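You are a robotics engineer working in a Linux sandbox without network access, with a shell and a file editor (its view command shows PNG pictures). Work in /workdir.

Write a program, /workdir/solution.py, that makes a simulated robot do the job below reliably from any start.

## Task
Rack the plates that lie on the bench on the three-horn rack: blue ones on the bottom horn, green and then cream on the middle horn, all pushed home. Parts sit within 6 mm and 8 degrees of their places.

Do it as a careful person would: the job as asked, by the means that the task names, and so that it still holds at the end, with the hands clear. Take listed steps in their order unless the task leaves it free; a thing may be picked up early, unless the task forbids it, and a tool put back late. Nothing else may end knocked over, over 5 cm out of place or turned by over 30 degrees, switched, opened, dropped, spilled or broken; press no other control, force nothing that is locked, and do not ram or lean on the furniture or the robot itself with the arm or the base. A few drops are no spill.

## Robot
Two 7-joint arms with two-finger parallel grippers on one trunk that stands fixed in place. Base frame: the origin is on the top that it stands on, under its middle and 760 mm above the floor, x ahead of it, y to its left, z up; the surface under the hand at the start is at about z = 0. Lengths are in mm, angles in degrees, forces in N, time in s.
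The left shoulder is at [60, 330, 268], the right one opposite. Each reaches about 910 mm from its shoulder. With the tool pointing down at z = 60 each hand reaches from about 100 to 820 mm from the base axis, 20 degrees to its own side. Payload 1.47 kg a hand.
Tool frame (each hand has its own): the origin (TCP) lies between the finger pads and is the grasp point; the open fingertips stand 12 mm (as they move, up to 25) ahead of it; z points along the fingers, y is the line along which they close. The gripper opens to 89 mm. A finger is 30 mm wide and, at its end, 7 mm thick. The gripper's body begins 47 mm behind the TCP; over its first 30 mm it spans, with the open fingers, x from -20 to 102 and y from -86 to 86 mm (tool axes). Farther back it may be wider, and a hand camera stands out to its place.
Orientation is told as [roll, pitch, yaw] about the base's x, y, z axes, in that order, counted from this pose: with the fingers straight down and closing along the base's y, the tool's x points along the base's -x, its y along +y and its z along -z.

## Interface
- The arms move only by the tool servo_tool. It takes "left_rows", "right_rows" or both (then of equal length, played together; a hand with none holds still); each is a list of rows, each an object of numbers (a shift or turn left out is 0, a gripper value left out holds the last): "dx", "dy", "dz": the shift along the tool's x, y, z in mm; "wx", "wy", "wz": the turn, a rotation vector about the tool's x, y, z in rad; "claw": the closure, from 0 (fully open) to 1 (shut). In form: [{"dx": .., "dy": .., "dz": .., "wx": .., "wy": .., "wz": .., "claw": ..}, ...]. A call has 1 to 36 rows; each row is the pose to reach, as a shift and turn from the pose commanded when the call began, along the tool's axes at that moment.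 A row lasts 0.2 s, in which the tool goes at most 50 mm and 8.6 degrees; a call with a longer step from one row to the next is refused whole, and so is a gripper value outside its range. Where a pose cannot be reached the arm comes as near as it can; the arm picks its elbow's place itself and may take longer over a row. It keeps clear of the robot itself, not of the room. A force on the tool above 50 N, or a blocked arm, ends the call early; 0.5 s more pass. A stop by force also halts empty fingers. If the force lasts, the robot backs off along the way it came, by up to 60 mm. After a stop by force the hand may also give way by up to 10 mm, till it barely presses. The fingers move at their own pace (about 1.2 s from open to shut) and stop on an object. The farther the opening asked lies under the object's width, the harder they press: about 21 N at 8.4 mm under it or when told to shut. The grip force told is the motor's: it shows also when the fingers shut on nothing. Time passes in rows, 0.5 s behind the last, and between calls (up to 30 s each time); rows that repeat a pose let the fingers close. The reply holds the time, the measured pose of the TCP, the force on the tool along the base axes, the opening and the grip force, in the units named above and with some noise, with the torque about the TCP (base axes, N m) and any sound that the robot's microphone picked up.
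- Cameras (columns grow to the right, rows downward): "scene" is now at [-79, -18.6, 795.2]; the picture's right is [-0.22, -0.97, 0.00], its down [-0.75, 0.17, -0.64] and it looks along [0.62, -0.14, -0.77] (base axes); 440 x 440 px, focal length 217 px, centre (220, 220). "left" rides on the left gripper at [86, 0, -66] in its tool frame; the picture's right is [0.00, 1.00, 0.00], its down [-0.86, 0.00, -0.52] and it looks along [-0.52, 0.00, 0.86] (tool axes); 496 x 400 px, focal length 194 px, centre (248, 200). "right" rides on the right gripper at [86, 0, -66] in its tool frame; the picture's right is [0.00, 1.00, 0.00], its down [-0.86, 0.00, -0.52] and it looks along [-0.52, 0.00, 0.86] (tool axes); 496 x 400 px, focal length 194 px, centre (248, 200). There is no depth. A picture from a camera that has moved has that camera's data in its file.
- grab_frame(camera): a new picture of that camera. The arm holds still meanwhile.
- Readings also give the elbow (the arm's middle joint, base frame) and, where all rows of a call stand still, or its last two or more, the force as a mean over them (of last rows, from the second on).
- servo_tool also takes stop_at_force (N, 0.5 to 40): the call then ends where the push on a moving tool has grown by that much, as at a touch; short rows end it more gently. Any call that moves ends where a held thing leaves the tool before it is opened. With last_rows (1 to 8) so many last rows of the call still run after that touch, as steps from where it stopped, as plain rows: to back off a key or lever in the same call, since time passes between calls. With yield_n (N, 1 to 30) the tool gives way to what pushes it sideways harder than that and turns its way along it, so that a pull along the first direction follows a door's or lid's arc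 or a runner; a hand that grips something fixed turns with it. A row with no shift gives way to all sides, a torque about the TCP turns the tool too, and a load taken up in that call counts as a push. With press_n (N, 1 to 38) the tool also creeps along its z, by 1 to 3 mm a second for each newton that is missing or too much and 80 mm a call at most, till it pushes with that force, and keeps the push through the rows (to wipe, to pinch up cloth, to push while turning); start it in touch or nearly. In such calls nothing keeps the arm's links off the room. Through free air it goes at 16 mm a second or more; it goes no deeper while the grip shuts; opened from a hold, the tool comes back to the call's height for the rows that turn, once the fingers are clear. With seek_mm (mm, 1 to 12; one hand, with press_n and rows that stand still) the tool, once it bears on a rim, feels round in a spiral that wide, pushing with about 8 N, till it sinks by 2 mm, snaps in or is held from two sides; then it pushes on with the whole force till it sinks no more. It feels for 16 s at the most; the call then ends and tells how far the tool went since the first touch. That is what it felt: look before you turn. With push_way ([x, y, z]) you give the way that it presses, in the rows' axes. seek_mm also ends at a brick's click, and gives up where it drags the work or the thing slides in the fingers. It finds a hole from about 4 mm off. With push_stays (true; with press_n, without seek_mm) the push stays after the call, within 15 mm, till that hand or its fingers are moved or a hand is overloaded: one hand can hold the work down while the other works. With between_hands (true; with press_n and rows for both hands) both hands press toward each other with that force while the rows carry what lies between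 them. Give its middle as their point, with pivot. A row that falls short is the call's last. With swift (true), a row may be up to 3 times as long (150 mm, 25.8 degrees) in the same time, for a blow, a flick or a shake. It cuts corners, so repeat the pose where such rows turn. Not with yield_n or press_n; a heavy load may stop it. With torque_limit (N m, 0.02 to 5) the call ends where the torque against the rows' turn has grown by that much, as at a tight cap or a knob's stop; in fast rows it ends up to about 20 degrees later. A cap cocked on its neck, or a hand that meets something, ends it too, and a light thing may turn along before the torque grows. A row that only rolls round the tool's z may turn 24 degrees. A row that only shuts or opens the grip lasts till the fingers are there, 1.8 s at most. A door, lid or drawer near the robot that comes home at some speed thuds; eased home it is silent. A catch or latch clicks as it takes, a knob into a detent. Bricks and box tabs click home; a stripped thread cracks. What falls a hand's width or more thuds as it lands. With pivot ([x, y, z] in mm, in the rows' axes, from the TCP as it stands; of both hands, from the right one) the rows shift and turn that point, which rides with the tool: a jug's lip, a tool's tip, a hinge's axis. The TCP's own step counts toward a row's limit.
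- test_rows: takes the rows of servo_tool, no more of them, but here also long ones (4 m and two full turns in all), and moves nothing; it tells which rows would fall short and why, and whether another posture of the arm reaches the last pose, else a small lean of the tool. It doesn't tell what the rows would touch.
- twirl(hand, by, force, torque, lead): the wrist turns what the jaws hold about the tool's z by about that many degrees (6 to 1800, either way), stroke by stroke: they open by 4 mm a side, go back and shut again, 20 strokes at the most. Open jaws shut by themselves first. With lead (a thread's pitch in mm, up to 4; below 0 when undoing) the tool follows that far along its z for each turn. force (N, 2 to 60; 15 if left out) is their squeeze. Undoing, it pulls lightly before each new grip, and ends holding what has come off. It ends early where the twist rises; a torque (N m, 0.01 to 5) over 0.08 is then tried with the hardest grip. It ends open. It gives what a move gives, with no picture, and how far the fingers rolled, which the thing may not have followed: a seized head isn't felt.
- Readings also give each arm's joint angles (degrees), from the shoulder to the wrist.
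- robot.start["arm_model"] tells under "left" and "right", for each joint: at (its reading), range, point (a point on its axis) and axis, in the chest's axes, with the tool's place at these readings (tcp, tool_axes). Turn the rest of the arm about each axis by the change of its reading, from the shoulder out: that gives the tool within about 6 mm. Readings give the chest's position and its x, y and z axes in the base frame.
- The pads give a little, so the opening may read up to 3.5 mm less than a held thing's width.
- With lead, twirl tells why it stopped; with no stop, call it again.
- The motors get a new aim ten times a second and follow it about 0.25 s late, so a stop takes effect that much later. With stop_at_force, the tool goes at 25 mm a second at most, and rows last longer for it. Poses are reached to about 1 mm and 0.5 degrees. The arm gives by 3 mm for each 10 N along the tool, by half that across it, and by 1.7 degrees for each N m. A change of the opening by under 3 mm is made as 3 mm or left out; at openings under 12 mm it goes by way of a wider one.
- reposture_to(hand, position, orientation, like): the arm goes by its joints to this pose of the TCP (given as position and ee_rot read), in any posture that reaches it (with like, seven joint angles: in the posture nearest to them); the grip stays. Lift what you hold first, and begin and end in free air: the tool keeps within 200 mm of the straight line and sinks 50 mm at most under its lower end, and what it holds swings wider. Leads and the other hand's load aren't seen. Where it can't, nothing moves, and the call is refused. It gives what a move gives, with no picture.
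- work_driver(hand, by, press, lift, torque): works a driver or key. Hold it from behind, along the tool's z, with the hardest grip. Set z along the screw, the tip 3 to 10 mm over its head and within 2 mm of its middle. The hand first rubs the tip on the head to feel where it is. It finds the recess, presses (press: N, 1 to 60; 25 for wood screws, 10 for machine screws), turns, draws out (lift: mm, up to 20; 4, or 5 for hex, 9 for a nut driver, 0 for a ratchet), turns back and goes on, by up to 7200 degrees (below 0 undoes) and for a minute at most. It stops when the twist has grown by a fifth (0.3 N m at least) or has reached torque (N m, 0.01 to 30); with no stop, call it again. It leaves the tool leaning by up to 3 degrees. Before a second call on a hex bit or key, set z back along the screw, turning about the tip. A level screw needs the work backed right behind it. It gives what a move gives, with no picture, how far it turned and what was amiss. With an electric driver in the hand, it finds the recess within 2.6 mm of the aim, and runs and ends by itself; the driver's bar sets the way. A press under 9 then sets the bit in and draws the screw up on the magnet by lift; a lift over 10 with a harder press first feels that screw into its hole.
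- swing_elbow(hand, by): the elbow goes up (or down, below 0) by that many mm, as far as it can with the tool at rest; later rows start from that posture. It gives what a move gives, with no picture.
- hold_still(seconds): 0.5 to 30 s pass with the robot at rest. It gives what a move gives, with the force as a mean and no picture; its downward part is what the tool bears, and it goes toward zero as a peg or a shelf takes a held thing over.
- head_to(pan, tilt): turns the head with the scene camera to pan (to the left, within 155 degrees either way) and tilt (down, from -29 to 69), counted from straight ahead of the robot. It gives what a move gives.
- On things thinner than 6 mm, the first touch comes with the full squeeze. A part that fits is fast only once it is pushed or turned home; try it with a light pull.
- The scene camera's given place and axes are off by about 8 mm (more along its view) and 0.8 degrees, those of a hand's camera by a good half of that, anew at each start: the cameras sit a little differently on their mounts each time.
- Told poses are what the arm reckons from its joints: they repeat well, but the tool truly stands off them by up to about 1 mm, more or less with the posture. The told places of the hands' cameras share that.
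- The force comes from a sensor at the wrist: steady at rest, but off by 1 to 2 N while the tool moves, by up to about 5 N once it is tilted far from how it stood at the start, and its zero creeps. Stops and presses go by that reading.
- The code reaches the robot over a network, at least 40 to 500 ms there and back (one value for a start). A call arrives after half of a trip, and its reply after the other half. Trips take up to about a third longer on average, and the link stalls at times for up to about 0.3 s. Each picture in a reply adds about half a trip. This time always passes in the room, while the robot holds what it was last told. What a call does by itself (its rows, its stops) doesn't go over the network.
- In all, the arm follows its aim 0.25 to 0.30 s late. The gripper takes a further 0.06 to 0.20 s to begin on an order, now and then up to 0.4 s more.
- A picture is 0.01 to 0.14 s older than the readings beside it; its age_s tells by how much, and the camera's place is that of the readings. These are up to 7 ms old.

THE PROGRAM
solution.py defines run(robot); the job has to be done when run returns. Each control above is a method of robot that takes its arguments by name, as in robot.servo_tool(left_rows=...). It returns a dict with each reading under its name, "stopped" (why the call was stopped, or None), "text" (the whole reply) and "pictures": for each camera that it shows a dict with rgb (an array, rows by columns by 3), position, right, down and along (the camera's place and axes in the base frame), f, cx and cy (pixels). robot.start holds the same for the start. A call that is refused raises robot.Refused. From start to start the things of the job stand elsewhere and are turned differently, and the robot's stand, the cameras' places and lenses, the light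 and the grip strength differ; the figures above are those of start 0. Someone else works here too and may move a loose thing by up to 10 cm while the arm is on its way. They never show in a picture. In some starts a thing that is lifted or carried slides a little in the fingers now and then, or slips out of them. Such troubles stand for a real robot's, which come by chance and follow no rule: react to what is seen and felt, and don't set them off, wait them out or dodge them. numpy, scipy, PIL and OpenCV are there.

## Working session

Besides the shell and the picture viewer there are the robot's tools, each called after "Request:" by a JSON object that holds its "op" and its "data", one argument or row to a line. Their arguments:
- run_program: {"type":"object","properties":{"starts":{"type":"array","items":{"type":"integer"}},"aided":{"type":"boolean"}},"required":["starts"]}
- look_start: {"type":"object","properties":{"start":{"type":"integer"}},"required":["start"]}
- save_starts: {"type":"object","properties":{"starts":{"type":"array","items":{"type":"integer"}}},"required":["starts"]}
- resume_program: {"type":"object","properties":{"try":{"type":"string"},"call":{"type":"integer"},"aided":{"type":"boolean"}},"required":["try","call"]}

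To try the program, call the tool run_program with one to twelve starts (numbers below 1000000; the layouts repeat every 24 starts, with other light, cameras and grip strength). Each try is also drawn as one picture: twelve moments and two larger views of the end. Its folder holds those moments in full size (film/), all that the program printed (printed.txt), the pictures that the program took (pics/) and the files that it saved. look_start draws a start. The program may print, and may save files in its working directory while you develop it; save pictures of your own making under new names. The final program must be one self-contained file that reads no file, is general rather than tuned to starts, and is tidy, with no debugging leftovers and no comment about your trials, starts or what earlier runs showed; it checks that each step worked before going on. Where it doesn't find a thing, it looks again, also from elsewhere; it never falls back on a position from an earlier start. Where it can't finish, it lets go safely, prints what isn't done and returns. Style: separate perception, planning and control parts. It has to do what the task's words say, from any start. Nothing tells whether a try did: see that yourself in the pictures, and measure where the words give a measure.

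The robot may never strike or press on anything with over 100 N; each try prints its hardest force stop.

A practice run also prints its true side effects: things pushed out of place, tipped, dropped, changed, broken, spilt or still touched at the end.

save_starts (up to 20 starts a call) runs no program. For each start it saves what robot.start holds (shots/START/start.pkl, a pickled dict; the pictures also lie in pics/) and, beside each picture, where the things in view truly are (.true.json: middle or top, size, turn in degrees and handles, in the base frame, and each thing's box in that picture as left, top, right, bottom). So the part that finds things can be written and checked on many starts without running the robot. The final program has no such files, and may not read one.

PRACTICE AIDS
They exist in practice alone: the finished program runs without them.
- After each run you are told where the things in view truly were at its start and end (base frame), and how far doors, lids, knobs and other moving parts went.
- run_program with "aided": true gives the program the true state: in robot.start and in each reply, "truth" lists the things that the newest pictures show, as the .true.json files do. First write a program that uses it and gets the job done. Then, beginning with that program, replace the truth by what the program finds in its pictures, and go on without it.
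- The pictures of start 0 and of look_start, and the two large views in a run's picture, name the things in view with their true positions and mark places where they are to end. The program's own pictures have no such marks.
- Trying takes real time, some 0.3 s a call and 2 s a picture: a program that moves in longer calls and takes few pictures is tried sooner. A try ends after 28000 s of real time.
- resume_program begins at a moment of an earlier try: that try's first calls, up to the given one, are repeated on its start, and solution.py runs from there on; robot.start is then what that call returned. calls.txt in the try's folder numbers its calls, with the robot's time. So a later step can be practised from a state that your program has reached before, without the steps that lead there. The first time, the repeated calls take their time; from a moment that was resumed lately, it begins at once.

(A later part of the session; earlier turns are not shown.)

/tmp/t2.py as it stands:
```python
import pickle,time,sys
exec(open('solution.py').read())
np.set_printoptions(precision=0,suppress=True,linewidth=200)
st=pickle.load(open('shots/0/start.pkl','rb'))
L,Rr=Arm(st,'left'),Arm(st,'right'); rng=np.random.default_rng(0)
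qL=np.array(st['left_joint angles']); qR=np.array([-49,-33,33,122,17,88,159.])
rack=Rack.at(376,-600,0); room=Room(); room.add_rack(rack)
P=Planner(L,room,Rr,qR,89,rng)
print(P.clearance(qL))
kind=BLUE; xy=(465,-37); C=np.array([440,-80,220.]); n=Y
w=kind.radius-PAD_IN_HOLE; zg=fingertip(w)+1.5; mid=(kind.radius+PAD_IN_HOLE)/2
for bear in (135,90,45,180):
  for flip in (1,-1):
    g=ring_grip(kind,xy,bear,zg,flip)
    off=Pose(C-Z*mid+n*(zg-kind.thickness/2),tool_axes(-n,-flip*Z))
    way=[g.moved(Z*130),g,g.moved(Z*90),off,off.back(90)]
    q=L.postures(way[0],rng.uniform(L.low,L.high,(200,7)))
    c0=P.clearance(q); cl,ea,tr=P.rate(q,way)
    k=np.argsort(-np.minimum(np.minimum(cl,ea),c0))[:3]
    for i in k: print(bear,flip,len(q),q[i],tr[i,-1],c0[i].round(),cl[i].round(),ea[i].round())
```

```bash
cd /workdir && cat src/c_plan.py src/c_ways.py
```

```text
# ======================================================================================
# Planning: arm postures and free ways
# ======================================================================================


class Arm:
    """Kinematics of one arm and a hull of balls round it. Works on many postures at once."""

    def __init__(self, start, hand):
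        model = start["arm_model"][hand]
        chest = Pose(np.array(start["chest position"]), np.array(start["chest axes"]).T)
        self.at = np.array(model["at"])
        self.low, self.high = np.array(model["range"]).T
        self.points = np.array([chest.point(p) for p in model["point"]])
        self.axes = unit(np.array(model["axis"]) @ chest.R.T)
        self.tool = Pose(chest.point(model["tcp"]), chest.R @ np.array(model["tool_axes"]).T)
        self.cross = np.array([np.cross(np.eye(3), axis) for axis in self.axes])
        self.shoulder = self.points[0]
        self.link_balls = self._link_balls(1 if hand == "left" else -1)

    def _link_balls(self, side):
        """Rows of (link, x, y, z, radius). The links bend out along the joints' axes; the arms mirror each other."""
        shoulder, elbow, wrist, flange = self.points[[1, 3, 5, 6]]
        upper, z = unit(self.points[2] - shoulder), self.tool.R[:, 2]
        fore = self.axes[4] * np.sign(self.axes[4] @ (wrist - elbow))
        bend = wrist - 268 * fore
        a2, a4, a6 = side * self.axes[[1, 3, 5]]
        balls = [(1, shoulder - 70 * a2, 62), (1, shoulder + 110 * upper - 70 * a2, 62),
                 (1, shoulder + 120 * upper, 58), (1, shoulder + 190 * upper, 54),
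                 (2, (shoulder + 230 * upper + elbow) / 2, 54), (2, elbow - 15 * a4, 58), (2, elbow + 35 * a4, 54),
                 (3, elbow + 78 * a4, 58), (3, (elbow + bend) / 2 + 80 * a4, 52), (3, bend + 75 * a4, 58),
                 (3, bend + 30 * a4, 54), (3, bend - 8 * a4, 56), (3, wrist - 215 * fore, 50),
                 (3, wrist - 165 * fore, 48), (4, wrist - 120 * fore + 15 * a6, 48),
                 (4, wrist - 65 * fore + 55 * a6, 42), (4, wrist + 48 * a6, 48), (5, wrist - 12 * a6, 50),
                 (5, flange - 100 * z, 50), (5, flange - 50 * z, 47), (5, flange, 45)]
        return np.array([[link, *centre, radius] for link, centre, radius in balls])

    @staticmethod
    def hand_balls(opening):
        """Rows of (x, y, z, radius) in the tool frame: body, camera, knuckles and, the last four, fingers."""
        side = opening / 2
        pairs = [(20, -85, 38), (side * 0.6 + 38, -58, 22), (side + 10, -28, 18),
                 (side + 3, fingertip(opening) - 13, 15)]
        return np.array([(0, 0, -120, 44), (45, 0, -78, 28), (84, 0, -66, 26)]
                        + [(0, sign * y, z, radius) for y, z, radius in pairs for sign in (-1, 1)], float)

    def _links(self, q):
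        """Each link's turn and shift from its place in the model."""
        angle = np.radians(np.atleast_2d(q) - self.at)[:, :, None, None]
        own = np.eye(3) + np.sin(angle) * self.cross + (1 - np.cos(angle)) * (self.cross @ self.cross)
        own_shift = self.points - np.einsum("njab,jb->nja", own, self.points)
        R, t = own.copy(), own_shift.copy()
        for j in range(1, 7):
            t[:, j] = t[:, j - 1] + np.einsum("nab,nb->na", R[:, j - 1], own_shift[:, j])
            R[:, j] = R[:, j - 1] @ own[:, j]
        return R, t

    def pose(self, q):
        R, t = self._links(q)
        return Pose(R[0, 6] @ self.tool.p + t[0, 6], R[0, 6] @ self.tool.R)

    def balls(self, q, hand):
        """Middles, radii and links of the arm's balls and of the given balls in the tool frame."""
        R, t = self._links(q)
        link = np.r_[self.link_balls[:, 0], np.full(len(hand), 6)].astype(int)
        centres = np.vstack([self.link_balls[:, 1:4], self.tool.p + hand[:, :3] @ self.tool.R.T])
        radii = np.r_[self.link_balls[:, 4], hand[:, 3]]
        return np.einsum("nmab,mb->nma", R[:, link], centres) + t[:, link], radii, link

    def step(self, q, goal):
        """The least joint motion toward the goal; also the error before it and the Jacobian."""
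        R, t = self._links(q)
        tcp = R[:, 6] @ self.tool.p + t[:, 6]
        axes = np.einsum("njab,jb->nja", R, self.axes)
        arms = tcp[:, None] - np.einsum("njab,jb->nja", R, self.points) - t
        J = np.concatenate([np.cross(axes, arms) / 300, axes], axis=2).transpose(0, 2, 1)
        twist = Rotation.from_matrix(goal.R @ (R[:, 6] @ self.tool.R).transpose(0, 2, 1)).as_rotvec()
        error = np.c_[(goal.p - tcp) / 300, twist]
        Jt = J.transpose(0, 2, 1)
        change = (Jt @ np.linalg.solve(J @ Jt + 1e-3 * np.eye(6), error[:, :, None]))[:, :, 0]
        change /= np.maximum(1, np.abs(change).max(axis=1, keepdims=True) / 0.35)
        return np.clip(q + np.degrees(change), self.low, self.high), np.linalg.norm(error, axis=1), J

    def postures(self, goal, seeds):
        """The different postures for this pose that the seeds lead to."""
        q = seeds
        for _ in range(40):
            q, error, _ = self.step(q, goal)
        q = q[error < 1e-3]
        return q[np.unique(np.round(q / 7), axis=0, return_index=True)[1]]

    def follow(self, q, poses):
        """The postures through which the servo takes the arm, and how much ease each start leaves.

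        Ease is the least room to a joint's limit or a singular posture, in about degrees."""
        trail, ease = [], np.full(len(q), np.inf)
        for pose in poses:
            for _ in range(3):
                q, error, J = self.step(q, pose)
            room = np.minimum(q - self.low, self.high - q).min(axis=1)
            nimble = 150 * np.linalg.svd(J, compute_uv=False)[:, -1]
            ease = np.minimum(ease, np.where(error < 4e-3, np.minimum(room, nimble), -1))
            trail.append(q)
        return np.stack(trail, axis=1), ease


class Room:
    """What the arms must keep clear of, as boxes and cylinders."""

    def __init__(self):
        self.boxes, self.cylinders = [], []
        base = Pose(np.zeros(3), np.eye(3))
        self.add_box(base, (-90, -40, 0), (45, 40, 860))                # the head's mast
        self.add_box(base, (-900, 440, 0), (900, 1200, 170))            # things on the bench, left and right
        self.add_box(base, (-900, -1200, 0), (100, -490, 220))
        self.add_box(base, (-900, -1200, 0), (560, -800, 40))

    def add_box(self, frame, low, high):
        low, high = np.array(low, float), np.array(high, float)
        self.boxes.append((frame.point((low + high) / 2), frame.R, (high - low) / 2))

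    def add_cylinder(self, a, b, radius):
        self.cylinders.append(((a + b) / 2, unit(b - a), np.linalg.norm(b - a) / 2, radius))

    def add_rack(self, rack, spare=0.0):
        """The post and its foot, the sign on its bracket and the horns with their plates."""
        for low, high in (((-248, -39, 0), (-170, 39, 775)), ((-295, -92, 0), (-125, 92, 20)),
                          ((-32, 173, 120), (-22, 267, 234)), ((-200, 208, 155), (-25, 224, 190)),
                          ((-205, 0, 155), (-185, 224, 190))):
            self.add_box(rack.frame, np.array(low) - spare, np.array(high) + spare)
        for name, horn in rack.horns.items():
            for depth, radius in ((0, Horn.RADIUS), (horn.seat, rack.LOAD[name][0]),
                                  (rack.SEAT[name], rack.LOAD[name][1])):
                self.add_cylinder(horn.at(depth - spare), horn.at(Horn.LENGTH + 15), radius + spare)

    def distance(self, points):
        nearest = np.full(points.shape[:-1], np.inf)
        for centre, R, half in self.boxes:
            out = np.abs((points - centre) @ R) - half
            nearest = np.minimum(nearest, np.linalg.norm(np.maximum(out, 0), axis=-1) + np.minimum(out.max(-1), 0))
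        for centre, axis, half, radius in self.cylinders:
            along = (points - centre) @ axis
            across = np.linalg.norm(points - centre - along[..., None] * axis, axis=-1) - radius
            along = np.abs(along) - half
            nearest = np.minimum(nearest, np.hypot(np.maximum(along, 0), np.maximum(across, 0))
                                 + np.minimum(np.maximum(along, across), 0))
        return nearest


class Planner:
    """Plans for one arm while the other stands still."""

    PLATE_TOPS = 20.0
    MARGIN = 14.0
    EASE = 14.0

    def __init__(self, arm, room, other, other_q, opening, rng, hand_margin):
        self.arm, self.room, self.rng, self.hand_margin = arm, room, rng, hand_margin
        self.hand = Arm.hand_balls(opening)
        centres, radii, _ = other.balls(other_q, Arm.hand_balls(FULL_OPENING))
        columns = [a.shoulder - Z * drop for a in (arm, other) for drop in (0, 70, 140, 210)]
        self.fixed = np.vstack([centres[0], columns]), np.r_[radii, [60] * len(columns)]

    def _gaps(self, q):
        """For each posture, each ball's distance to the room, the other arm and the arm itself."""
        centres, radii, link = self.arm.balls(q, self.hand)
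        gaps = np.minimum(self.room.distance(centres), centres[..., 2] - self.PLATE_TOPS)
        inner, fore = link <= 2, link == 3
        for chosen, others, other_radii in ((link >= 3, *self.fixed),
                                            (inner, self.fixed[0][:-8], self.fixed[1][:-8]),
                                            (link >= 5, centres[:, None, inner], radii[inner]),
                                            (link == 6, centres[:, None, fore], radii[fore] - 10)):
            apart = np.linalg.norm(centres[:, chosen, None] - others, axis=-1) - other_radii
            gaps[:, chosen] = np.minimum(gaps[:, chosen], apart.min(axis=2))
        return gaps - radii

    def clearance(self, q):
        return self._gaps(q).min(axis=1)

    def rate(self, q, way, slack=0.0):
        """For each posture, the cost of following the way from it by the servo; infinite where it can't."""
        trail, ease = self.arm.follow(q, [way[0]] + sweep(way, 35, 9))
        gaps = self._gaps(trail.reshape(-1, 7)).reshape(*trail.shape[:2], -1).min(axis=1)
        links, hand = gaps[:, :-len(self.hand)].min(axis=1), gaps[:, -len(self.hand):-4].min(axis=1)
        twisted = np.maximum(0, np.abs(trail[..., [2, 4]]).max(axis=1) - [35, 70]) @ [0.4, 0.1]
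        cost = 1.5 * np.maximum(0, 50 - links) + np.maximum(0, 30 - hand) + 2 * np.maximum(0, 30 - ease) + twisted
        room = np.min([links - self.MARGIN, hand - self.hand_margin, ease - self.EASE], axis=0)
        return np.where(room > -slack, cost, np.inf)

    def postures_for(self, way, now, tries=50):
        """Postures at the way's first pose from which the servo can follow it: (cost, posture), best first."""
        toward = way[0].p - self.arm.shoulder
        upright = np.array([np.degrees(np.arctan2(toward[1], toward[0])), 0, 0, 90, 0, 60, 0])
        seeds = np.vstack([now, upright + self.rng.uniform(-1, 1, (tries, 7)) * [50, 40, 70, 50, 150, 70, 170]])
        q = self.arm.postures(way[0], np.clip(seeds, self.arm.low, self.arm.high))
        if len(q):
            q = q[(self.clearance(q) > self.MARGIN) & (np.abs(q[:, 2]) < 100)]
        if not len(q):
            return []
        cost = self.rate(q, way) + np.linalg.norm((q - now) * [1, 1, 1, 1, 0.7, 0.7, 0.4], axis=1) / 8
        return [(cost[i], q[i]) for i in np.argsort(cost) if np.isfinite(cost[i])]

    def choose(self, ways, now):
        """The handiest of these ways and the postures that lead to its start, or None."""
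        options = [(cost, k, q) for k, way in enumerate(ways) for cost, q in self.postures_for(way, now)[:2]]
        for _, k, q in sorted(options, key=lambda option: option[0])[:4]:
            path = self.route(now, q)
            if path is not None:
                return ways[k], path
        return None

    def route(self, start, goal):
        """Postures from start to goal between which the joints can move straight, or None."""
        ends = np.array([start, goal])
        at_ends = self._gaps(ends) - 2

        def free(a, b):
            """No ball comes nearer to anything than it is at the ends, and farther from these it has room to spare."""
            q = np.linspace(a, b, int(np.abs(b - a).max() / 2.0) + 2)
            from_ends = np.abs(q[:, None] - ends).max(axis=2)[..., None]
            wanted = (at_ends + 0.4 * np.maximum(0, from_ends - 5)).min(axis=1)
            return bool((self._gaps(q) > np.minimum(wanted, 2 * self.MARGIN)).all())

        if free(start, goal):
            return [start, goal]
        path = self._connect(start, goal, free)
        if path is None:
            return None
        for _ in range(3):
            path = [q for a, b in zip(path, path[1:]) for q in (a, (a + b) / 2)] + [goal]
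            short, at = [start], 0
            while at < len(path) - 1:
                at = next((k for k in range(len(path) - 1, at + 1, -1) if free(path[at], path[k])), at + 1)
                short.append(path[at])
            path = short
        return path

    def _connect(self, start, goal, free):
        """Grows a tree of postures from either end until the two meet."""
        trees = [([start], [None]), ([goal], [None])]
        low = np.maximum(np.minimum(start, goal) - 70, self.arm.low + 8)
        high = np.minimum(np.maximum(start, goal) + 70, self.arm.high - 8)

        def grow(tree, target):
            nodes, parents = tree
            near = int(np.argmin(np.linalg.norm(np.array(nodes) - target, axis=1)))
            reach = np.linalg.norm(target - nodes[near])
            new = nodes[near] + (target - nodes[near]) * min(1.0, 35 / max(reach, 1e-6))
            if not free(nodes[near], new):
                return False
            nodes.append(new)
            parents.append(near)
            return True

        def branch(tree):
            at, path = len(tree[0]) - 1, []
            while at is not None:
                path.append(tree[0][at])
                at = tree[1][at]
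            return path

        for attempt in range(1500):
            mine, other = trees[attempt % 2], trees[1 - attempt % 2]
            if grow(mine, self.rng.uniform(low, high)):
                while grow(other, mine[0][-1]):
                    if np.allclose(other[0][-1], mine[0][-1]):
                        return branch(trees[0])[::-1] + branch(trees[1])[1:]
        return None


# ======================================================================================
# Planning: the tool's ways
# ======================================================================================

HANDOVER = np.array([440.0, -80.0, 220.0])      # the plate's middle; its faces look left and right
HOVER = 130.0
PUSH_OPENING = 62.0
PUSH_SLANT = {"bottom": 38.0, "middle": 58.0}   # clear of the sign and of the horn above
STANDOFF = 45.0                                 # from the horn's tip to a held plate, while that is measured


def from_above(x, y, z, bearing, lean=0.0):
    """The tool pointing down with its camera toward the bearing, and leaning that way."""
    out = level(bearing)
    return Pose(np.array([x, y, z], float), tool_axes(-Z + np.tan(np.radians(lean)) * out, np.cross(out, Z)))


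LOOKOUT = {"left": from_above(510, 230, 420, 0, 13), "right": from_above(530, -440, 420, 0, 13)}
CALIBRATION_POSES = {
    "left": [from_above(560, 130, 200, 70), from_above(560, -60, 170, -10), from_above(560, -20, 260, -90),
             from_above(470, 60, 150, -140, -15)],
    "right": [from_above(580, -330, 200, 70), from_above(580, -460, 170, -10), from_above(580, -420, 260, -90),
              from_above(520, -250, 150, -140, -15)]}
HORN_SIGHTS = {"middle": [(85, 5, 0), (60, -30, 10), (30, 5, 25)], "bottom": [(55, 15, 5), (25, 15, 30), (10, 35, 35)]}


def horn_views(horn, sights):
    """Poses that show the horn's tip, given the camera's bearing off the horn, its height angle and its side-glance."""
    poses = []
    for bearing, height, glance in sights:
        out = turn(Z, bearing) @ turn(horn.left, -height) @ unit(horn.axis * [1, 1, 0])
        aim = turn(Z, glance) @ -out
        R = tool_axes(aim, np.cross(Z, aim)) @ turn(Y, 14)
        poses.append(Pose(horn.at(15) + 215 * out - R @ CAMERA, R))
    return poses


def ring_width(kind):
    return kind.radius - PAD_IN_HOLE


def ring_opening(kind):
    return min(FULL_OPENING, ring_width(kind) + 16)


def ring_grip(plate, bearing, flip):
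    """One finger in the hole, the other on the rim at this bearing, their tips just over the bench."""
    out = level(bearing)
    middle = (plate.kind.radius + PAD_IN_HOLE) / 2
    return Pose(np.array([*plate.xy, fingertip(ring_width(plate.kind)) + 1.5]) + middle * out, tool_axes(-Z, flip * out))


def over(grip):
    """Where the camera sees the whole plate before the grip."""
    return grip.back(HOVER).moved(-30 * grip.R[:, 0])


def presenting(kind, flip):
    """The ring grip once the plate stands upright at the handover, held from below."""
    flat = Plate(kind, np.zeros(2))
    grip, upright = ring_grip(flat, 90, flip), turn(X, -90)
    return Pose(HANDOVER + upright @ (grip.p - flat.centre), upright @ grip.R)


def lifting_way(plate, bearing, flip):
    """Over the plate, grip, lift, carry it flat, stand it upright and draw back."""
    grip, upright = ring_grip(plate, bearing, flip), presenting(plate.kind, flip)
    flat = ring_grip(Plate(plate.kind, HANDOVER[:2] + [20, 40]), 90, flip).moved(80 * Z)
    return [over(grip), grip, grip.moved(70 * Z), flat, upright, upright.back(90)]


def free_bearings(plate, others, room):
    """The bearings at which the outer finger has room beside the rim."""
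    bearings = []
    for bearing in np.arange(0, 360, 30):
        out = level(bearing)
        finger = [plate.centre + (plate.kind.radius + a) * out + b * np.cross(Z, out)
                  for a in (6, 22) for b in (-15, 0, 15)]
        gaps = [np.linalg.norm((finger - other.centre)[:, :2], axis=1).min() - other.kind.radius for other in others]
        if min(gaps + [room.distance(np.array(finger)).min()]) > 5:
            bearings.append(bearing)
    return bearings


def pinch(kind, centre, normal):
    """The upright plate held by its faces near its top, with the hand leaning to its left."""
    left = unit(np.cross(Z, normal))
    up = np.cross(normal, left)
    return Pose(centre + kind.pinch * turn(normal, -5) @ up, tool_axes(-left - up, normal))


def threading_depth(horn):
    return min(32.0, horn.seat - 38)


def hanging_way(kind, horn):
    """Up to the presented plate, pinch, carry it round the sign, thread it on and draw back."""
    take, on = pinch(kind, HANDOVER, Y), pinch(kind, horn.at(threading_depth(horn)), horn.axis)
    lane = horn.at(-125) + 200 * horn.left
    lane[2] = max(lane[2], HANDOVER[2])
    return [take.back(110), take, pinch(kind, lane, horn.axis), pinch(kind, horn.at(-90), horn.axis),
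            pinch(kind, horn.at(-STANDOFF), horn.axis), on, on.back(80), on.back(80).moved(70 * horn.axis)]


def pushing(kind, horn, depth):
    """The fingers astride the horn with their tips at this depth, the hand coming from its upper left."""
    across = turn(horn.axis, -PUSH_SLANT[kind.horn]) @ horn.up
    R = tool_axes(-across - 0.33 * horn.axis, np.cross(horn.axis, across))
    return Pose(horn.at(depth) + 10 * across - R @ [-15, 0, fingertip(PUSH_OPENING)], R)


def pushing_way(kind, horn):
    """Before the horn, astride its tip, and on to where the plate is home."""
    return [pushing(kind, horn, depth) for depth in (-65, 5, horn.seat - kind.thickness)]


def sliding_track(plate, others, room, shoulders):
    """Points on the bench along which the plate can slide to a free place that both hands reach."""
    def grid(xs, ys):
        return np.stack(np.meshgrid(xs, ys), axis=-1).reshape(-1, 2)

    def free(points):
        """Room round the plate at these points, and whether the hand fits over them."""
        def off_room(z):
            return room.distance(np.concatenate([points, np.full_like(points[..., :1], z)], axis=-1))
        gaps = [np.linalg.norm(points - other.xy, axis=-1) - other.kind.radius for other in others]
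        return (np.min(gaps + [off_room(10)], axis=0) - plate.kind.radius,
                np.min([off_room(z) for z in (110, 170, 240, 380)], axis=0))

    goals = grid(np.arange(460, 621, 30), np.arange(-190, 181, 30))
    goals = goals[np.linalg.norm(goals[:, None] - shoulders[:, :2], axis=2).max(axis=1) < 665]
    goals = goals[np.linalg.norm(goals - plate.xy, axis=1) > 40]
    bends = grid(np.arange(420, 701, 28), np.arange(-760, 241, 40))
    share = np.linspace(0, 1, 20)[:, None]

    def cost(a, b):
        gap, headroom = free(a[..., None, :] + share * (b - a)[..., None, :])
        crowding = 0.3 * np.maximum(0, 20 - gap) + 2 * np.maximum(0, -gap) + np.maximum(0, 12 - 0.1 * headroom)
        return np.linalg.norm(b - a, axis=-1) * (1 + crowding.mean(axis=-1))

    total = (cost(plate.xy, bends)[:, None] + cost(bends[:, None], goals[None])
             + 10 * np.maximum(0, 40 - free(goals)[0]))
    bend, goal = np.unravel_index(total.argmin(), total.shape)
    return [plate.xy, bends[bend], goals[goal]]


def sliding_way(track, shoulder, rack, shy, flip):
    """Over the plate, the shut fingers down into its hole, along the track and up again.

    The wrist leans toward the shoulder where the plate is far, and by shy away from the horns."""
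    def lean(xy):
        inward = shoulder - [*xy, shoulder[2]]
        far = np.clip((np.linalg.norm(inward) - 670) / 320, 0.02, 0.55)
        near_horns = np.clip((380 - np.linalg.norm(xy - rack.frame.p[:2])) / 150, 0, 1)
        return far * unit(inward) + shy * near_horns * rack.frame.R @ [0.6, 0.8, 0]

    def hook(xy):
        R = tool_axes(-lean(xy) - np.sqrt(max(0.6, 1 - lean(xy) @ lean(xy))) * Z, flip * unit(lean(track[0])))
        return Pose(np.array([*xy, 2.5 + np.abs(R[2, :2]) @ [15, 7]]) - fingertip(0) * R[:, 2], R)

    down = [hook(xy) for a, b in zip(track, track[1:]) for xy in np.linspace(a, b, 3, endpoint=False)]
    down.append(hook(track[-1]))
    return [over(down[0]), *down, down[-1].moved(90 * Z)]
```

```bash
cd /workdir && cat src/d_body.py src/e_job.py
```

```text
# ======================================================================================
# Control: the robot's motions
# ======================================================================================

OTHER = {"left": "right", "right": "left"}


class Body:
    """The robot's controls in terms of poses, with the latest readings."""

    ROWS = 36
    HOP = 50.0              # most degrees that a joint turns in one change of posture

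    def __init__(self, robot):
        self.robot, self.reading = robot, dict(robot.start)
        self.arms = {hand: Arm(robot.start, hand) for hand in OTHER}
        self.room = Room()
        self.rng = np.random.default_rng(0)

    def pose(self, hand):
        R = Rotation.from_euler("xyz", self.reading[f"{hand}_ee_rot"], degrees=True).as_matrix() @ TOOL_DOWN
        return Pose(np.array(self.reading[f"{hand}_position"]), R)

    def joints(self, hand):
        return np.array(self.reading[f"{hand}_joint angles"])

    def opening(self, hand):
        return self.reading[f"{hand}_finger_gap"]

    def force(self, hand):
        return np.array(self.reading[f"{hand}_contact_force"])

    def torque(self, hand):
        """About the TCP, in N mm."""
        return 1000 * np.array(self.reading[f"{hand}_torque"])

    def picture(self, camera):
        return self.robot.grab_frame(camera=camera)["pictures"][camera]

    def turn_head(self, pan, tilt):
        self.reading.update(self.robot.head_to(pan=pan, tilt=tilt))

    def rest(self, seconds=0.5):
        self.reading.update(self.robot.hold_still(seconds=seconds))

    def _play(self, hand, rows, **options):
        """Plays the rows; tells whether they ran to their end."""
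        self.reading.update(self.robot.servo_tool(**{f"{hand}_rows": rows}, **options))
        return not self.reading["stopped"]

    def _rows(self, hand, poses):
        now = self.pose(hand)
        return [dict(zip(("dx", "dy", "dz", "wx", "wy", "wz"),
                         map(float, [*(pose.p - now.p) @ now.R, *Rotation.from_matrix(now.R.T @ pose.R).as_rotvec()])))
                for pose in poses]

    def grip(self, hand, opening):
        """Opens or shuts the fingers to this width; 0 squeezes."""
        return self._play(hand, [{"claw": float(np.clip(1 - opening / FULL_OPENING, 0, 1))}] * 2)

    def glide(self, hand, way, speed=150.0, **options):
        """Takes the tool through these poses with a soft start and stop; tells whether it got there."""
        step = speed * 0.2
        ahead = sweep([self.pose(hand)] + list(way), step / 4, min(8.0, step / 5) / 4)
        while ahead:
            most = 4 * (self.ROWS - 6)
            count = int(np.ceil(len(ahead) / np.ceil(len(ahead) / most)))
            part, ahead = ahead[:count], ahead[count:]
            picks, at = [], 0
            while at < count:
                at += min(4, len(picks) + 1, max(1, int(np.sqrt(2 * (count - at)))), count - at)
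                picks.append(part[at - 1])
            if not self._play(hand, self._rows(hand, picks), **options):
                return False
        return True

    def feel(self, hand, goal, force, speed=15.0):
        """Goes straight toward the pose until something is touched; tells whether that happened."""
        now = self.pose(hand)
        distance = np.linalg.norm(goal.p - now.p)
        poses = sweep([now, goal], max(speed * 0.2, distance / (self.ROWS - 1)), 5.0)
        return not self._play(hand, self._rows(hand, poses), stop_at_force=float(force))

    def _hop(self, hand, q):
        pose = self.arms[hand].pose(q)
        angles = Rotation.from_matrix(pose.R @ TOOL_DOWN).as_euler("xyz", degrees=True)
        self.reading.update(self.robot.reposture_to(hand=hand, position=pose.p.tolist(),
                                                    orientation=angles.tolist(), like=q.tolist()))

    def _repose(self, hand, path):
        """Takes the arm through these postures by its joints; tells whether it kept to them."""
        for a, b in zip(path, path[1:]):
            for q in np.linspace(a, b, int(np.ceil(np.abs(b - a).max() / self.HOP)) + 1)[1:]:
                before = self.joints(hand)
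                try:
                    self._hop(hand, q)
                    if self.reading["stopped"]:
                        self._hop(hand, before)
                        raise Setback(f"something blocks the {hand} arm")
                except self.robot.Refused:
                    return False
                planned, reached = self.arms[hand].balls(np.array([q, self.joints(hand)]), Arm.hand_balls(0))[0]
                if np.linalg.norm(planned - reached, axis=1).max() > 25:
                    return False
        return True

    def approach(self, hand, ways, hand_margin=10.0):
        """Brings the empty hand to the start of the handiest of these ways, in a posture that can follow it."""
        for _ in range(5):
            planner = Planner(self.arms[hand], self.room, self.arms[OTHER[hand]], self.joints(OTHER[hand]),
                              self.opening(hand), self.rng, hand_margin)
            choice = planner.choose(ways, self.joints(hand))
            if choice is None:
                raise OutOfReach(f"the {hand} arm has no free way")
            way, path = choice
            if self._repose(hand, path) and np.isfinite(planner.rate(self.joints(hand)[None], way, slack=7)[0]):
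                return way
        raise Setback(f"the {hand} arm did not come to its posture")


# ======================================================================================
# Control: the job
# ======================================================================================


class Job:
    """Racks the plates one by one, and keeps what is known about the scene."""

    def __init__(self, robot):
        self.body = Body(robot)
        self.mounts = {camera: np.zeros(6) for camera in ("left", "right", "scene")}
        self.rack = None
        self.plates = []
        self.racked = {kind: 0 for kind in KINDS}

    # ---- looking

    def view(self, camera):
        return View(self.body.picture(camera), self.mounts[camera], on_hand=camera != "scene")

    def set_rack(self, rack, spare=0.0):
        self.rack, self.body.room = rack, Room()
        self.body.room.add_rack(rack, spare)

    def park(self, hand):
        now = self.body.pose(hand)
        if np.linalg.norm(now.p - LOOKOUT[hand].p) > 10 or now.angle_to(LOOKOUT[hand]) > 5:
            self.body.approach(hand, [[LOOKOUT[hand]]])

    def views_from(self, hand, poses):
        views = []
        for pose in poses:
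            self.body.approach(hand, [[pose]])
            self.body.rest()
            views.append(self.view(hand))
        return views

    def prepare(self):
        self.find_rack()
        for hand in OTHER:
            self.park(hand)
        for hand in OTHER:
            self.mounts[hand] = calibrate(self.views_from(hand, CALIBRATION_POSES[hand] + [LOOKOUT[hand]]))
        self.measure_rack()

    def survey(self):
        for hand in OTHER:
            self.park(hand)
        self.plates = []
        for hand in OTHER:
            self.plates += [plate for plate in find_plates(self.view(hand))
                            if not any(plate.is_near(known, 40) for known in self.plates)]

    def offset_of(self, plate, hand):
        """Looks from close by how far the plate lies from where it was thought to be."""
        same = [seen for seen in find_plates(self.view(hand)) if seen.is_near(plate, 20)]
        if not same:
            raise Setback(f"the {plate.kind.name} plate is not where it was")
        return same[0].centre - plate.centre

    # ---- the steps for one plate

    def check_grip(self, hand, width, what):
        if not -4.5 < self.body.opening(hand) - width < 3.0:
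            raise Setback(f"the {hand} hand does not hold the plate {what}")

    def carry(self, hand, way, speed, width):
        arrived = self.body.glide(hand, way, speed)
        self.check_grip(hand, width, "any more")
        if not arrived:
            raise Setback(f"the {hand} hand was stopped on its way")

    def slide_nearer(self, plate, others):
        """Slides the plate by its hole to where the left hand can lift it."""
        body, arms = self.body, self.body.arms
        hand = min(OTHER, key=lambda name: np.linalg.norm(arms[name].shoulder[:2] - plate.xy))
        track = sliding_track(plate, others, body.room, np.array([arm.shoulder for arm in arms.values()]))
        body.grip(hand, 0)
        way = body.approach(hand, [sliding_way(track, arms[hand].shoulder, self.rack, shy, flip)
                                   for shy in (0, 0.25, 0.45) for flip in (1, -1)])
        hook = way[1].moved(self.offset_of(plate, hand))
        body.glide(hand, [hook.moved(32 * Z)])
        if body.feel(hand, hook, 5):
            raise Setback("the fingers missed the hole")
        if not body.glide(hand, way[2:-1], 90):
            raise Setback("the plate does not slide")
        body.glide(hand, way[-1:], 100)
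        body.grip(hand, FULL_OPENING)

    def present(self, plate, others):
        """The left hand lifts the plate and stands it upright; returns its way back."""
        body, kind, shoulder = self.body, plate.kind, self.body.arms["left"].shoulder
        ways = [lifting_way(plate, bearing, flip)
                for bearing in free_bearings(plate, others, body.room) for flip in (1, -1)]
        ways = [way for way in ways if np.linalg.norm((way[1].p - shoulder)[:2]) < 690]
        _, grip, lifted, flat, upright, away = body.approach("left", ways)
        body.grip("left", ring_opening(kind))
        offset = self.offset_of(plate, "left")
        body.glide("left", [grip.moved(offset + 32 * Z)])
        if body.feel("left", grip.moved(offset), 5):
            raise Setback("a finger came down on something")
        body.grip("left", 0)
        self.check_grip("left", ring_width(kind), "by its ring")
        self.carry("left", [lifted.moved(offset)], 80, ring_width(kind))
        self.carry("left", [flat], 150, ring_width(kind))
        self.carry("left", [upright], 120, ring_width(kind))
        return away

    def take_over(self, kind, way, away):
        """The right hand pinches the presented plate and the left lets go."""
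        body = self.body
        body.grip("right", 50)
        body.approach("right", [way], hand_margin=-10)
        self.check_grip("left", ring_width(kind), "any more")
        body.glide("right", [way[1].back(80)])
        if body.feel("right", way[1], 6, 25):
            raise Setback("the right hand met the plate")
        body.grip("right", 0)
        self.check_grip("right", kind.thickness, "by its faces")
        body.grip("left", ring_opening(kind) + 4)
        body.glide("left", [away], 70)

    def thread(self, kind, horn):
        """Threads the pinched plate on the horn."""
        body = self.body
        R = pinch(kind, horn.tip, horn.axis).R
        for attempt in range(4):
            held = self.plate_in_hand(kind)
            body.glide("right", [Pose(horn.at(-kind.thickness / 2 - 12) - R @ held, R)], 50)
            held = self.plate_in_hand(kind)
            body.glide("right", [Pose(horn.at(-kind.thickness / 2 - 6) - R @ held, R)], 30)
            if not body.feel("right", Pose(horn.at(threading_depth(horn)) - R @ held, R), 8, 12):
                return
            self.check_grip("right", kind.thickness, "any more")
            body.glide("right", [Pose(horn.at(-STANDOFF) - R @ held, R)], 50)
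        raise Setback("the plate does not go on the horn")

    def push_home(self, kind, horn):
        body = self.body
        before, astride, home = pushing_way(kind, horn)
        body.grip("right", PUSH_OPENING)
        body.glide("right", [before, astride])
        body.feel("right", home.moved(12 * horn.axis), 24, 25)
        body.feel("right", home.moved(-10 * horn.axis), 16, 7)
        short = (body.pose("right").p - home.p) @ horn.axis
        self.note_push(kind, horn, short)
        body.glide("right", [astride, before], 120)
        horn.seat -= kind.thickness

    def rack_plate(self, plate):
        body, kind, horn = self.body, plate.kind, self.rack.horns[plate.kind.horn]
        others = [other for other in self.plates if other is not plate]
        try:
            away = self.present(plate, others)
        except OutOfReach:
            self.slide_nearer(plate, others)
            return
        way = hanging_way(kind, horn)
        self.take_over(kind, way + pushing_way(kind, horn), away)
        self.carry("right", way[2:5], 130, kind.thickness)
        self.thread(kind, horn)
        body.grip("right", kind.thickness + 16)
        free = body.pose("right").back(80)
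        body.glide("right", [free, free.moved(70 * horn.axis)], 100)
        self.push_home(kind, horn)
        self.racked[kind] += 1
        self.set_rack(self.rack)

    def work(self):
        self.prepare()
        shoulder = self.body.arms["left"].shoulder
        while True:
            self.survey()
            if not self.plates:
                return
            self.rack_plate(min(self.plates, key=lambda plate: (KINDS.index(plate.kind),
                                                                np.linalg.norm(plate.xy - shoulder[:2]))))
```

```bash
cd /workdir && cat src/x_aided.py src/dbg.py dev.py t2.py t3.py
```

```text
import pickle
class AJob(Job):
    def __init__(s,robot):
        super().__init__(robot); s.r=robot; s.log=[]
    def view(s,camera):
        v=super().view(camera); s.tag=getattr(s,'tag','')
        s.log.append(dict(n=s.r.n,cam=camera,tag=s.tag,truth=s.r.truth,mount=s.mounts[camera].copy(),pose={h:(s.body.pose(h).p,s.body.pose(h).R) for h in OTHER}))
        pickle.dump(s.log,open('log.pkl','wb')); return v
    def find_rack(s):
        T=s.r.truth; rx=np.mean([t['centre'][0] for t in T if t['name'].startswith('two')]); rx=376+50*round((rx-466)/50)
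        s.tag='head'
        for pan,tilt in((-60,25),(-75,40)): s.body.turn_head(pan,tilt); s.view('scene')
        Y_=[t['centre'][0] for t in s.r.truth if t['name'].startswith('five')]
        if Y_: rx=Y_[0]+143
        s.set_rack(Rack.at(rx,-600,0),10); s.tag='cal'
    def measure_rack(s):
        print('@@ mounts',s.mounts['left'].round(2).tolist(),s.mounts['right'].round(2).tolist())
        s.tag='rack'
        for name,S in HORN_SIGHTS.items(): s.views_from('right',horn_views(s.rack.horns[name],S))
        s.set_rack(s.rack); s.tag='work'
    def true_plate(s,p): return min((t for t in s.r.truth if 'plate' in t['name']),key=lambda t:np.linalg.norm(np.array(t['centre'])-p))
    def offset_of(s,plate,hand):
        o=super().offset_of(plate,hand); t=s.true_plate(plate.centre); print('@@ hover',hand,plate.kind.name,plate.xy,'offset',o[:2],'err',(plate.centre+o-t['centre'])[:2]); return o
    def plate_in_hand(s,kind):
        s.tag='band '+kind.name; s.body.rest(); s.view('right'); s.tag='work'; P=s.body.pose('right'); t=s.true_plate(P.p); held=(np.array(t['centre'])-P.p)@P.R
        n=pinch(kind,np.zeros(3),X); print('@@ held',kind.name,held,'slip',(held-(-n.p)@n.R)@n.R.T,'tilt',t['tilt'],'yaw',t['yaw']); return held
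    def note_push(s,kind,horn,short):
        s.tag='push'; s.view('right'); s.tag='work'; t=s.true_plate(horn.at(horn.seat-kind.thickness/2)); print('@@ push',kind.name,'short %.1f'%short,t['centre'],t['tilt'],t['yaw'],'F',s.body.force('right'))
def run(robot):
    job=AJob(Spy(robot))
    try: job.work()
    except Setback as e: print('@@ SETBACK',e)
    for i in range(12): print('.')
np.set_printoptions(precision=1,suppress=True,linewidth=220)
_F=open('calls.log','w')
def LOG(*a): LOG0(*a)
_print=print
def print(*a):
    LOG0(*a); _print(*a)
def LOG0(*a): _print(*a,file=_F,flush=True)
class Spy:
    """development only: logs each call"""
    def __init__(s,robot,quiet=False):
        s.r=robot; s.start=robot.start; s.Refused=robot.Refused; s.n=0; s.truth=robot.start.get('truth'); s.quiet=quiet
    def __getattr__(s,name):
        f=getattr(s.r,name)
        def call(**kw):
            try: r=f(**kw)
            except s.Refused as e:
                LOG('  REFUSED',name,e); raise
            s.n+=1
            if r.get('truth'): s.truth=r['truth']
            hs=[h for h in('left','right') if kw.get('hand')==h or h+'_rows' in kw] or (['left','right'] if name=='hold_still' else [])
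            opt={k:v for k,v in kw.items() if k in('stop_at_force','press_n','yield_n','camera')}
            if not hs: LOG(f'  #{s.n} {name} {opt}')
            for k in hs:
                LOG(f"  #{s.n} {name[:5]}{len(kw.get(k+'_rows',[])) or ''} {k[0]} t{r['time_s']} p{r[k+'_position']} e{np.round(r[k+'_ee_rot'],1).tolist()} F{r[k+'_contact_force']} T{r[k+'_torque']} g{r[k+'_finger_gap']}/{r[k+'_grip_force']} q{np.round(r[k+'_joint angles']).astype(int).tolist()} {opt or ''} {'STOP' if r['stopped'] else ''}".replace(', ',','))
            extra=[l for l in r['text'].split('\n') if 'joints allow' not in l and l!='taken' and 'changed by as much as was asked' not in l and not l.startswith(('left_','right_','chest','head','time_s','truth'))]
            if extra: LOG('     !',extra)
            return r
        return call
    def near(s,p):
        x=min(s.truth,key=lambda x:np.linalg.norm(np.array(x['centre'])-p)); LOG('   truth',x['name'][:8],x['centre'],'tilt',x['tilt'],'yaw',x['yaw']); return x
import json,glob,pickle,time,cv2,numpy as np
np.set_printoptions(precision=2,suppress=True,linewidth=200)
def load(*parts):
    g={'__name__':'sol'}
    import sys,types
    m=types.ModuleType('sol'); sys.modules['sol']=m
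    exec(compile(''.join(open(f'/workdir/src/{p}.py').read() for p in parts),'sol','exec'),m.__dict__); return m
def pic(f):
    c=json.load(open(f.replace('.png','.json'))); c['rgb']=cv2.imread(f)[:,:,::-1]; return c
NAME={'two':'blue','one-k':'green','half':'cream'}
def truth(s):
    T={}
    for c in ('left','right','scene'):
        for t in json.load(open(f'/workdir/shots/{s%24}/pics/000_{c}.true.json'))['things']:
            for k,n in NAME.items():
                if t['name'].startswith(k): T[tuple(t['centre'])]=n
    return [(n,np.array(c[:2])) for c,n in T.items()]
SHIFT={5:-50,8:-50,16:-50,10:50}
from dev import *
m=load('a_base','b_sight','c_plan','c_ways')
import sys
Q=lambda q:np.round(q).astype(int).tolist()
V=sys.argv[1]=='v'
for s in map(int,sys.argv[1+V:]):
    st=pickle.load(open(f'shots/{s}/start.pkl','rb')); A={h:m.Arm(st,h) for h in('left','right')}; q={h:np.array(st[h+'_joint angles']) for h in A}
    rack=m.Rack.at(376+SHIFT.get(s,0),-600,0); room=m.Room(); room.add_rack(rack); rng=np.random.default_rng(0)
    def go(h,ways,op=89,tag=''):
        o='left' if h=='right' else 'right'; t0=time.time()
        P=m.Planner(A[h],room,A[o],q[o],op,rng,-10 if tag=='hang' else 10); c=P.choose(ways,q[h])
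        if c is None: print(s,tag,h,'NONE',f'{time.time()-t0:.1f}s'); return
        way,path=c; tr,ease=A[h].follow(path[-1][None],[way[0]]+m.sweep(way,35,9)); g=P._gaps(tr[0])
        if P.rate(path[-1][None],way)[0]>60 or ease[0]<20 or V: print(s,tag,h,[i for i,w in enumerate(ways) if w is way],len(path),Q(path[-1]),'->',Q(tr[0,-1]),f'ease {ease[0]:.0f} links {g[:,:21].min():.0f} hand {g[:,21:-4].min():.0f} cost {P.rate(path[-1][None],way)[0]:.0f} {time.time()-t0:.1f}s')
        q[h]=tr[0,-1]; return way
    for h in A: go(h,[[m.LOOKOUT[h]]],tag='look')
    for h in A: go(h,[m.CALIBRATION_POSES[h]+[m.LOOKOUT[h]]],tag='cal')
    for n,S in m.HORN_SIGHTS.items():
        for p in m.horn_views(rack.horns[n],S): go('right',[[p]],tag=n)
    go('right',[[m.LOOKOUT['right']]])
    plates=[m.Plate({k.name:k for k in m.KINDS}[n],xy.astype(float)) for n,xy in truth(s)]
    plates.sort(key=lambda p:(m.KINDS.index(p.kind),np.linalg.norm(p.xy-A['left'].shoulder[:2])))
    sh=np.array([A[h].shoulder for h in A])
    while plates:
        p=plates.pop(0); k=p.kind; horn=rack.horns[k.horn]
        lw=lambda:[m.lifting_way(p,b,f) for b in m.free_bearings(p,plates,room) for f in(1,-1) if np.linalg.norm(m.ring_grip(p,b,f).p[:2]-sh[0,:2])<700]
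        if not lw() or not go('left',[w[:-1] for w in lw()],m.ring_opening(k),f'pick {k.name} {p.xy}'):
            t0=time.time(); tr=m.sliding_track(p,plates,room,sh); V and print('   track',*tr,f'{time.time()-t0:.1f}s')
            go('right',[m.sliding_way(tr,sh[1],rack,shy,f) for f in(1,-1) for shy in (0,.25,.5)],0,'slide'); p.xy=tr[-1]; go('right',[[m.LOOKOUT['right']]])
            go('left',[w[:-1] for w in lw()],m.ring_opening(k),f'pick {k.name} {p.xy}')
        go('right',[m.hanging_way(k,horn)+m.pushing_way(k,horn)+m.pushing_way(k,horn)[1::-1]],50,'hang'); go('left',[[m.LOOKOUT['left']]])
        horn.seat-=k.thickness
        room=m.Room(); room.add_rack(rack)
        go('right',[[m.LOOKOUT['right']]])
from dev import *
m=load('a_base','b_sight','c_plan','c_ways')
Q=lambda q:np.round(q).astype(int).tolist()
st=pickle.load(open('shots/0/start.pkl','rb')); A={h:m.Arm(st,h) for h in('left','right')}
ql=np.array([25, 25, -1, 131, 112, 81, -67.])
for x,k in ((376,m.BLUE),(326,m.BLUE),(326,m.GREEN)):
    rack=m.Rack.at(x,-600,0); room=m.Room(); room.add_rack(rack); P=m.Planner(A['right'],room,A['left'],ql,50,np.random.default_rng(0),-10)
    h=rack.horns[k.horn]; way=m.hanging_way(k,h)+m.pushing_way(k,h)
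    seeds=np.array([0,0,0,110,0,60,-100])+P.rng.uniform(-1,1,(200,7))*[90,40,70,30,60,40,60]
    q=A['right'].postures(way[0],seeds); q=q[(np.abs(q[:,2])<100)&(q[:,3]>60)&(np.abs(q[:,4])<100)&(q[:,1]<0)]
    for q1 in (10,25,35,45,60):
        qq=q[np.abs(q[:,0]-q1).argmin()][None]; line=f'{x} {k.name} {q1}:'
        for a,b in zip(way,way[1:]):
            tr,ease=A['right'].follow(qq,m.sweep([a,b],35,9)); qq=tr[:,-1]; g=P._gaps(tr[0])[:,:21].min(0); line+=f' {qq[0,0]:.0f}/{g.min():.0f}({g.argmin()})/e{ease[0]:.0f}'
        print(line)
```

View /workdir/start0/pics/000_scene.png

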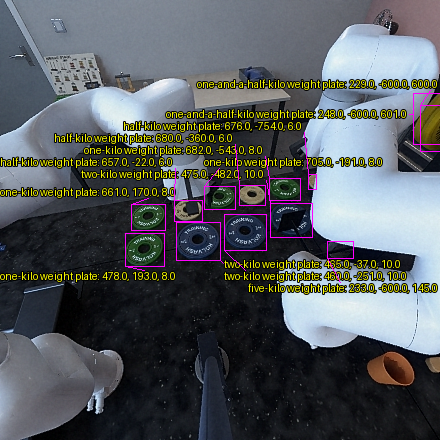

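```bash
cd /workdir && ls runs runs/012_start0 runs/012_start0/pics | head -150; cat mont.py; python3 t3.py
```

```text
runs:
002_start1
004_start0
005_start0
006_start0
007_start0
008_start0
009_start0
010_start0
010_start1
010_start11
010_start7
011_start0
012_start0
013_start1

runs/012_start0:
calls.log
calls.txt
film
film.png
log.pkl
pics
printed.txt
solution.py

runs/012_start0/pics:
000_left.json
000_left.png
000_right.json
000_right.png
000_scene.json
000_scene.png
002_scene.json
002_scene.png
004_scene.json
004_scene.png
018_left.json
018_left.png
022_left.json
022_left.png
027_left.json
027_left.png
031_left.json
031_left.png
037_left.json
037_left.png
041_right.json
041_right.png
045_right.json
045_right.png
050_right.json
050_right.png
055_right.json
055_right.png
062_right.json
062_right.png
067_right.json
067_right.png
071_right.json
071_right.png
074_right.json
074_right.png
078_right.json
078_right.png
081_right.json
081_right.png
import cv2, numpy as np, sys
# usage: mont.py out scale cols files...
out,sc,cols=sys.argv[1],float(sys.argv[2]),int(sys.argv[3])
ims=[]
for f in sys.argv[4:]:
    a=cv2.imread(f); a=(255*(a/255.)**0.75).astype(np.uint8)
    a=cv2.resize(a,None,fx=sc,fy=sc,interpolation=cv2.INTER_CUBIC)
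    cv2.putText(a,'/'.join(f.split('/')[-3::2]),(4,14),0,0.45,(0,255,255),1)
    ims.append(a)
h=max(i.shape[0] for i in ims); w=max(i.shape[1] for i in ims)
rows=(len(ims)+cols-1)//cols
M=np.zeros((rows*h,cols*w,3),np.uint8)
for k,i in enumerate(ims): M[k//cols*h:k//cols*h+i.shape[0],k%cols*w:k%cols*w+i.shape[1]]=i
cv2.imwrite(out,M)
376 blue 10: -3/91(17)/e33 -73/50(0)/e33 -91/37(0)/e35 -81/40(0)/e36 -69/37(16)/e21 -54/42(5)/e22 -64/54(5)/e31 -122/31(0)/e38 -108/31(0)/e43 -88/32(0)/e23
376 blue 25: 12/105(17)/e34 -31/90(0)/e34 -44/40(9)/e47 -44/60(9)/e38 -44/34(16)/e24 -34/56(16)/e24 -38/83(0)/e32 -51/-22(9)/e40 -56/-6(9)/e46 -56/33(16)/e25
376 blue 35: 24/109(18)/e35 -7/88(9)/e35 -21/30(9)/e47 -22/47(9)/e39 -24/36(16)/e25 -17/56(16)/e25 -18/83(15)/e34 -27/-5(9)/e41 -29/1(9)/e46 -32/33(9)/e26
376 blue 45: 37/88(7)/e36 11/81(8)/e36 -4/24(9)/e48 -5/40(9)/e39 -8/38(16)/e26 -3/57(16)/e26 -2/73(15)/e34 -9/6(9)/e42 -11/5(9)/e47 -14/27(9)/e27
376 blue 60: 54/42(7)/e37 31/62(7)/e37 17/16(9)/e48 15/32(9)/e40 10/40(16)/e27 13/47(15)/e27 16/55(9)/e35 9/18(9)/e42 9/9(9)/e47 4/21(9)/e28
326 blue 10: -3/89(0)/e33 -59/47(11)/e32 -78/37(0)/e35 -71/40(0)/e27 -62/41(16)/e13 -48/32(5)/e14 -56/41(5)/e23 -112/19(0)/e29 -97/21(0)/e33 -81/19(5)/e14
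326 blue 25: 12/96(0)/e34 -29/74(0)/e34 -42/62(9)/e37 -42/63(20)/e29 -41/34(16)/e16 -30/56(16)/e16 -34/70(0)/e24 -59/4(9)/e31 -61/31(9)/e36 -57/35(16)/e16
326 blue 35: 24/88(7)/e35 -7/87(0)/e35 -22/40(9)/e38 -23/59(9)/e30 -25/34(16)/e17 -17/56(16)/e18 -18/80(0)/e26 -33/5(9)/e32 -35/17(9)/e37 -38/33(16)/e17
326 blue 45: 37/54(7)/e36 10/74(8)/e36 -4/26(9)/e39 -6/45(9)/e31 -11/36(16)/e18 -5/56(16)/e19 -4/77(15)/e27 -15/6(9)/e33 -17/10(9)/e37 -22/34(16)/e18
326 blue 60: 54/17(7)/e37 30/45(7)/e37 16/11(9)/e39 13/21(9)/e32 5/37(16)/e19 9/55(15)/e20 13/54(9)/e28 4/7(9)/e34 2/2(9)/e38 -5/26(9)/e19
326 green 10: -7/87(0)/e31 -61/47(11)/e33 -64/48(0)/e50 -61/49(0)/e56 -57/40(20)/e46 -55/45(20)/e48 -60/51(0)/e51 -103/22(0)/e57 -92/25(0)/e49 -79/-43(5)/e28
326 green 25: 11/95(0)/e33 -25/76(0)/e34 -31/68(15)/e55 -31/55(16)/e58 -30/34(16)/e48 -29/45(20)/e51 -31/72(0)/e62 -61/50(0)/e44 -57/51(0)/e52 -48/43(5)/e31
326 green 35: 22/89(7)/e34 -7/87(0)/e35 -15/61(15)/e60 -15/48(15)/e59 -16/29(16)/e49 -15/45(20)/e52 -16/82(0)/e63 -35/67(9)/e58 -35/69(0)/e53 -31/63(20)/e32
326 green 45: 37/52(7)/e35 12/74(7)/e36 3/55(15)/e65 2/37(15)/e60 0/24(16)/e50 1/45(20)/e53 1/91(0)/e64 -14/48(9)/e61 -15/63(9)/e54 -14/63(20)/e33
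326 green 60: 52/21(7)/e36 28/44(7)/e37 20/31(9)/e65 18/26(15)/e61 15/21(16)/e51 15/44(15)/e54 17/64(9)/e65 3/34(9)/e62 2/41(9)/e55 1/63(20)/e34
```

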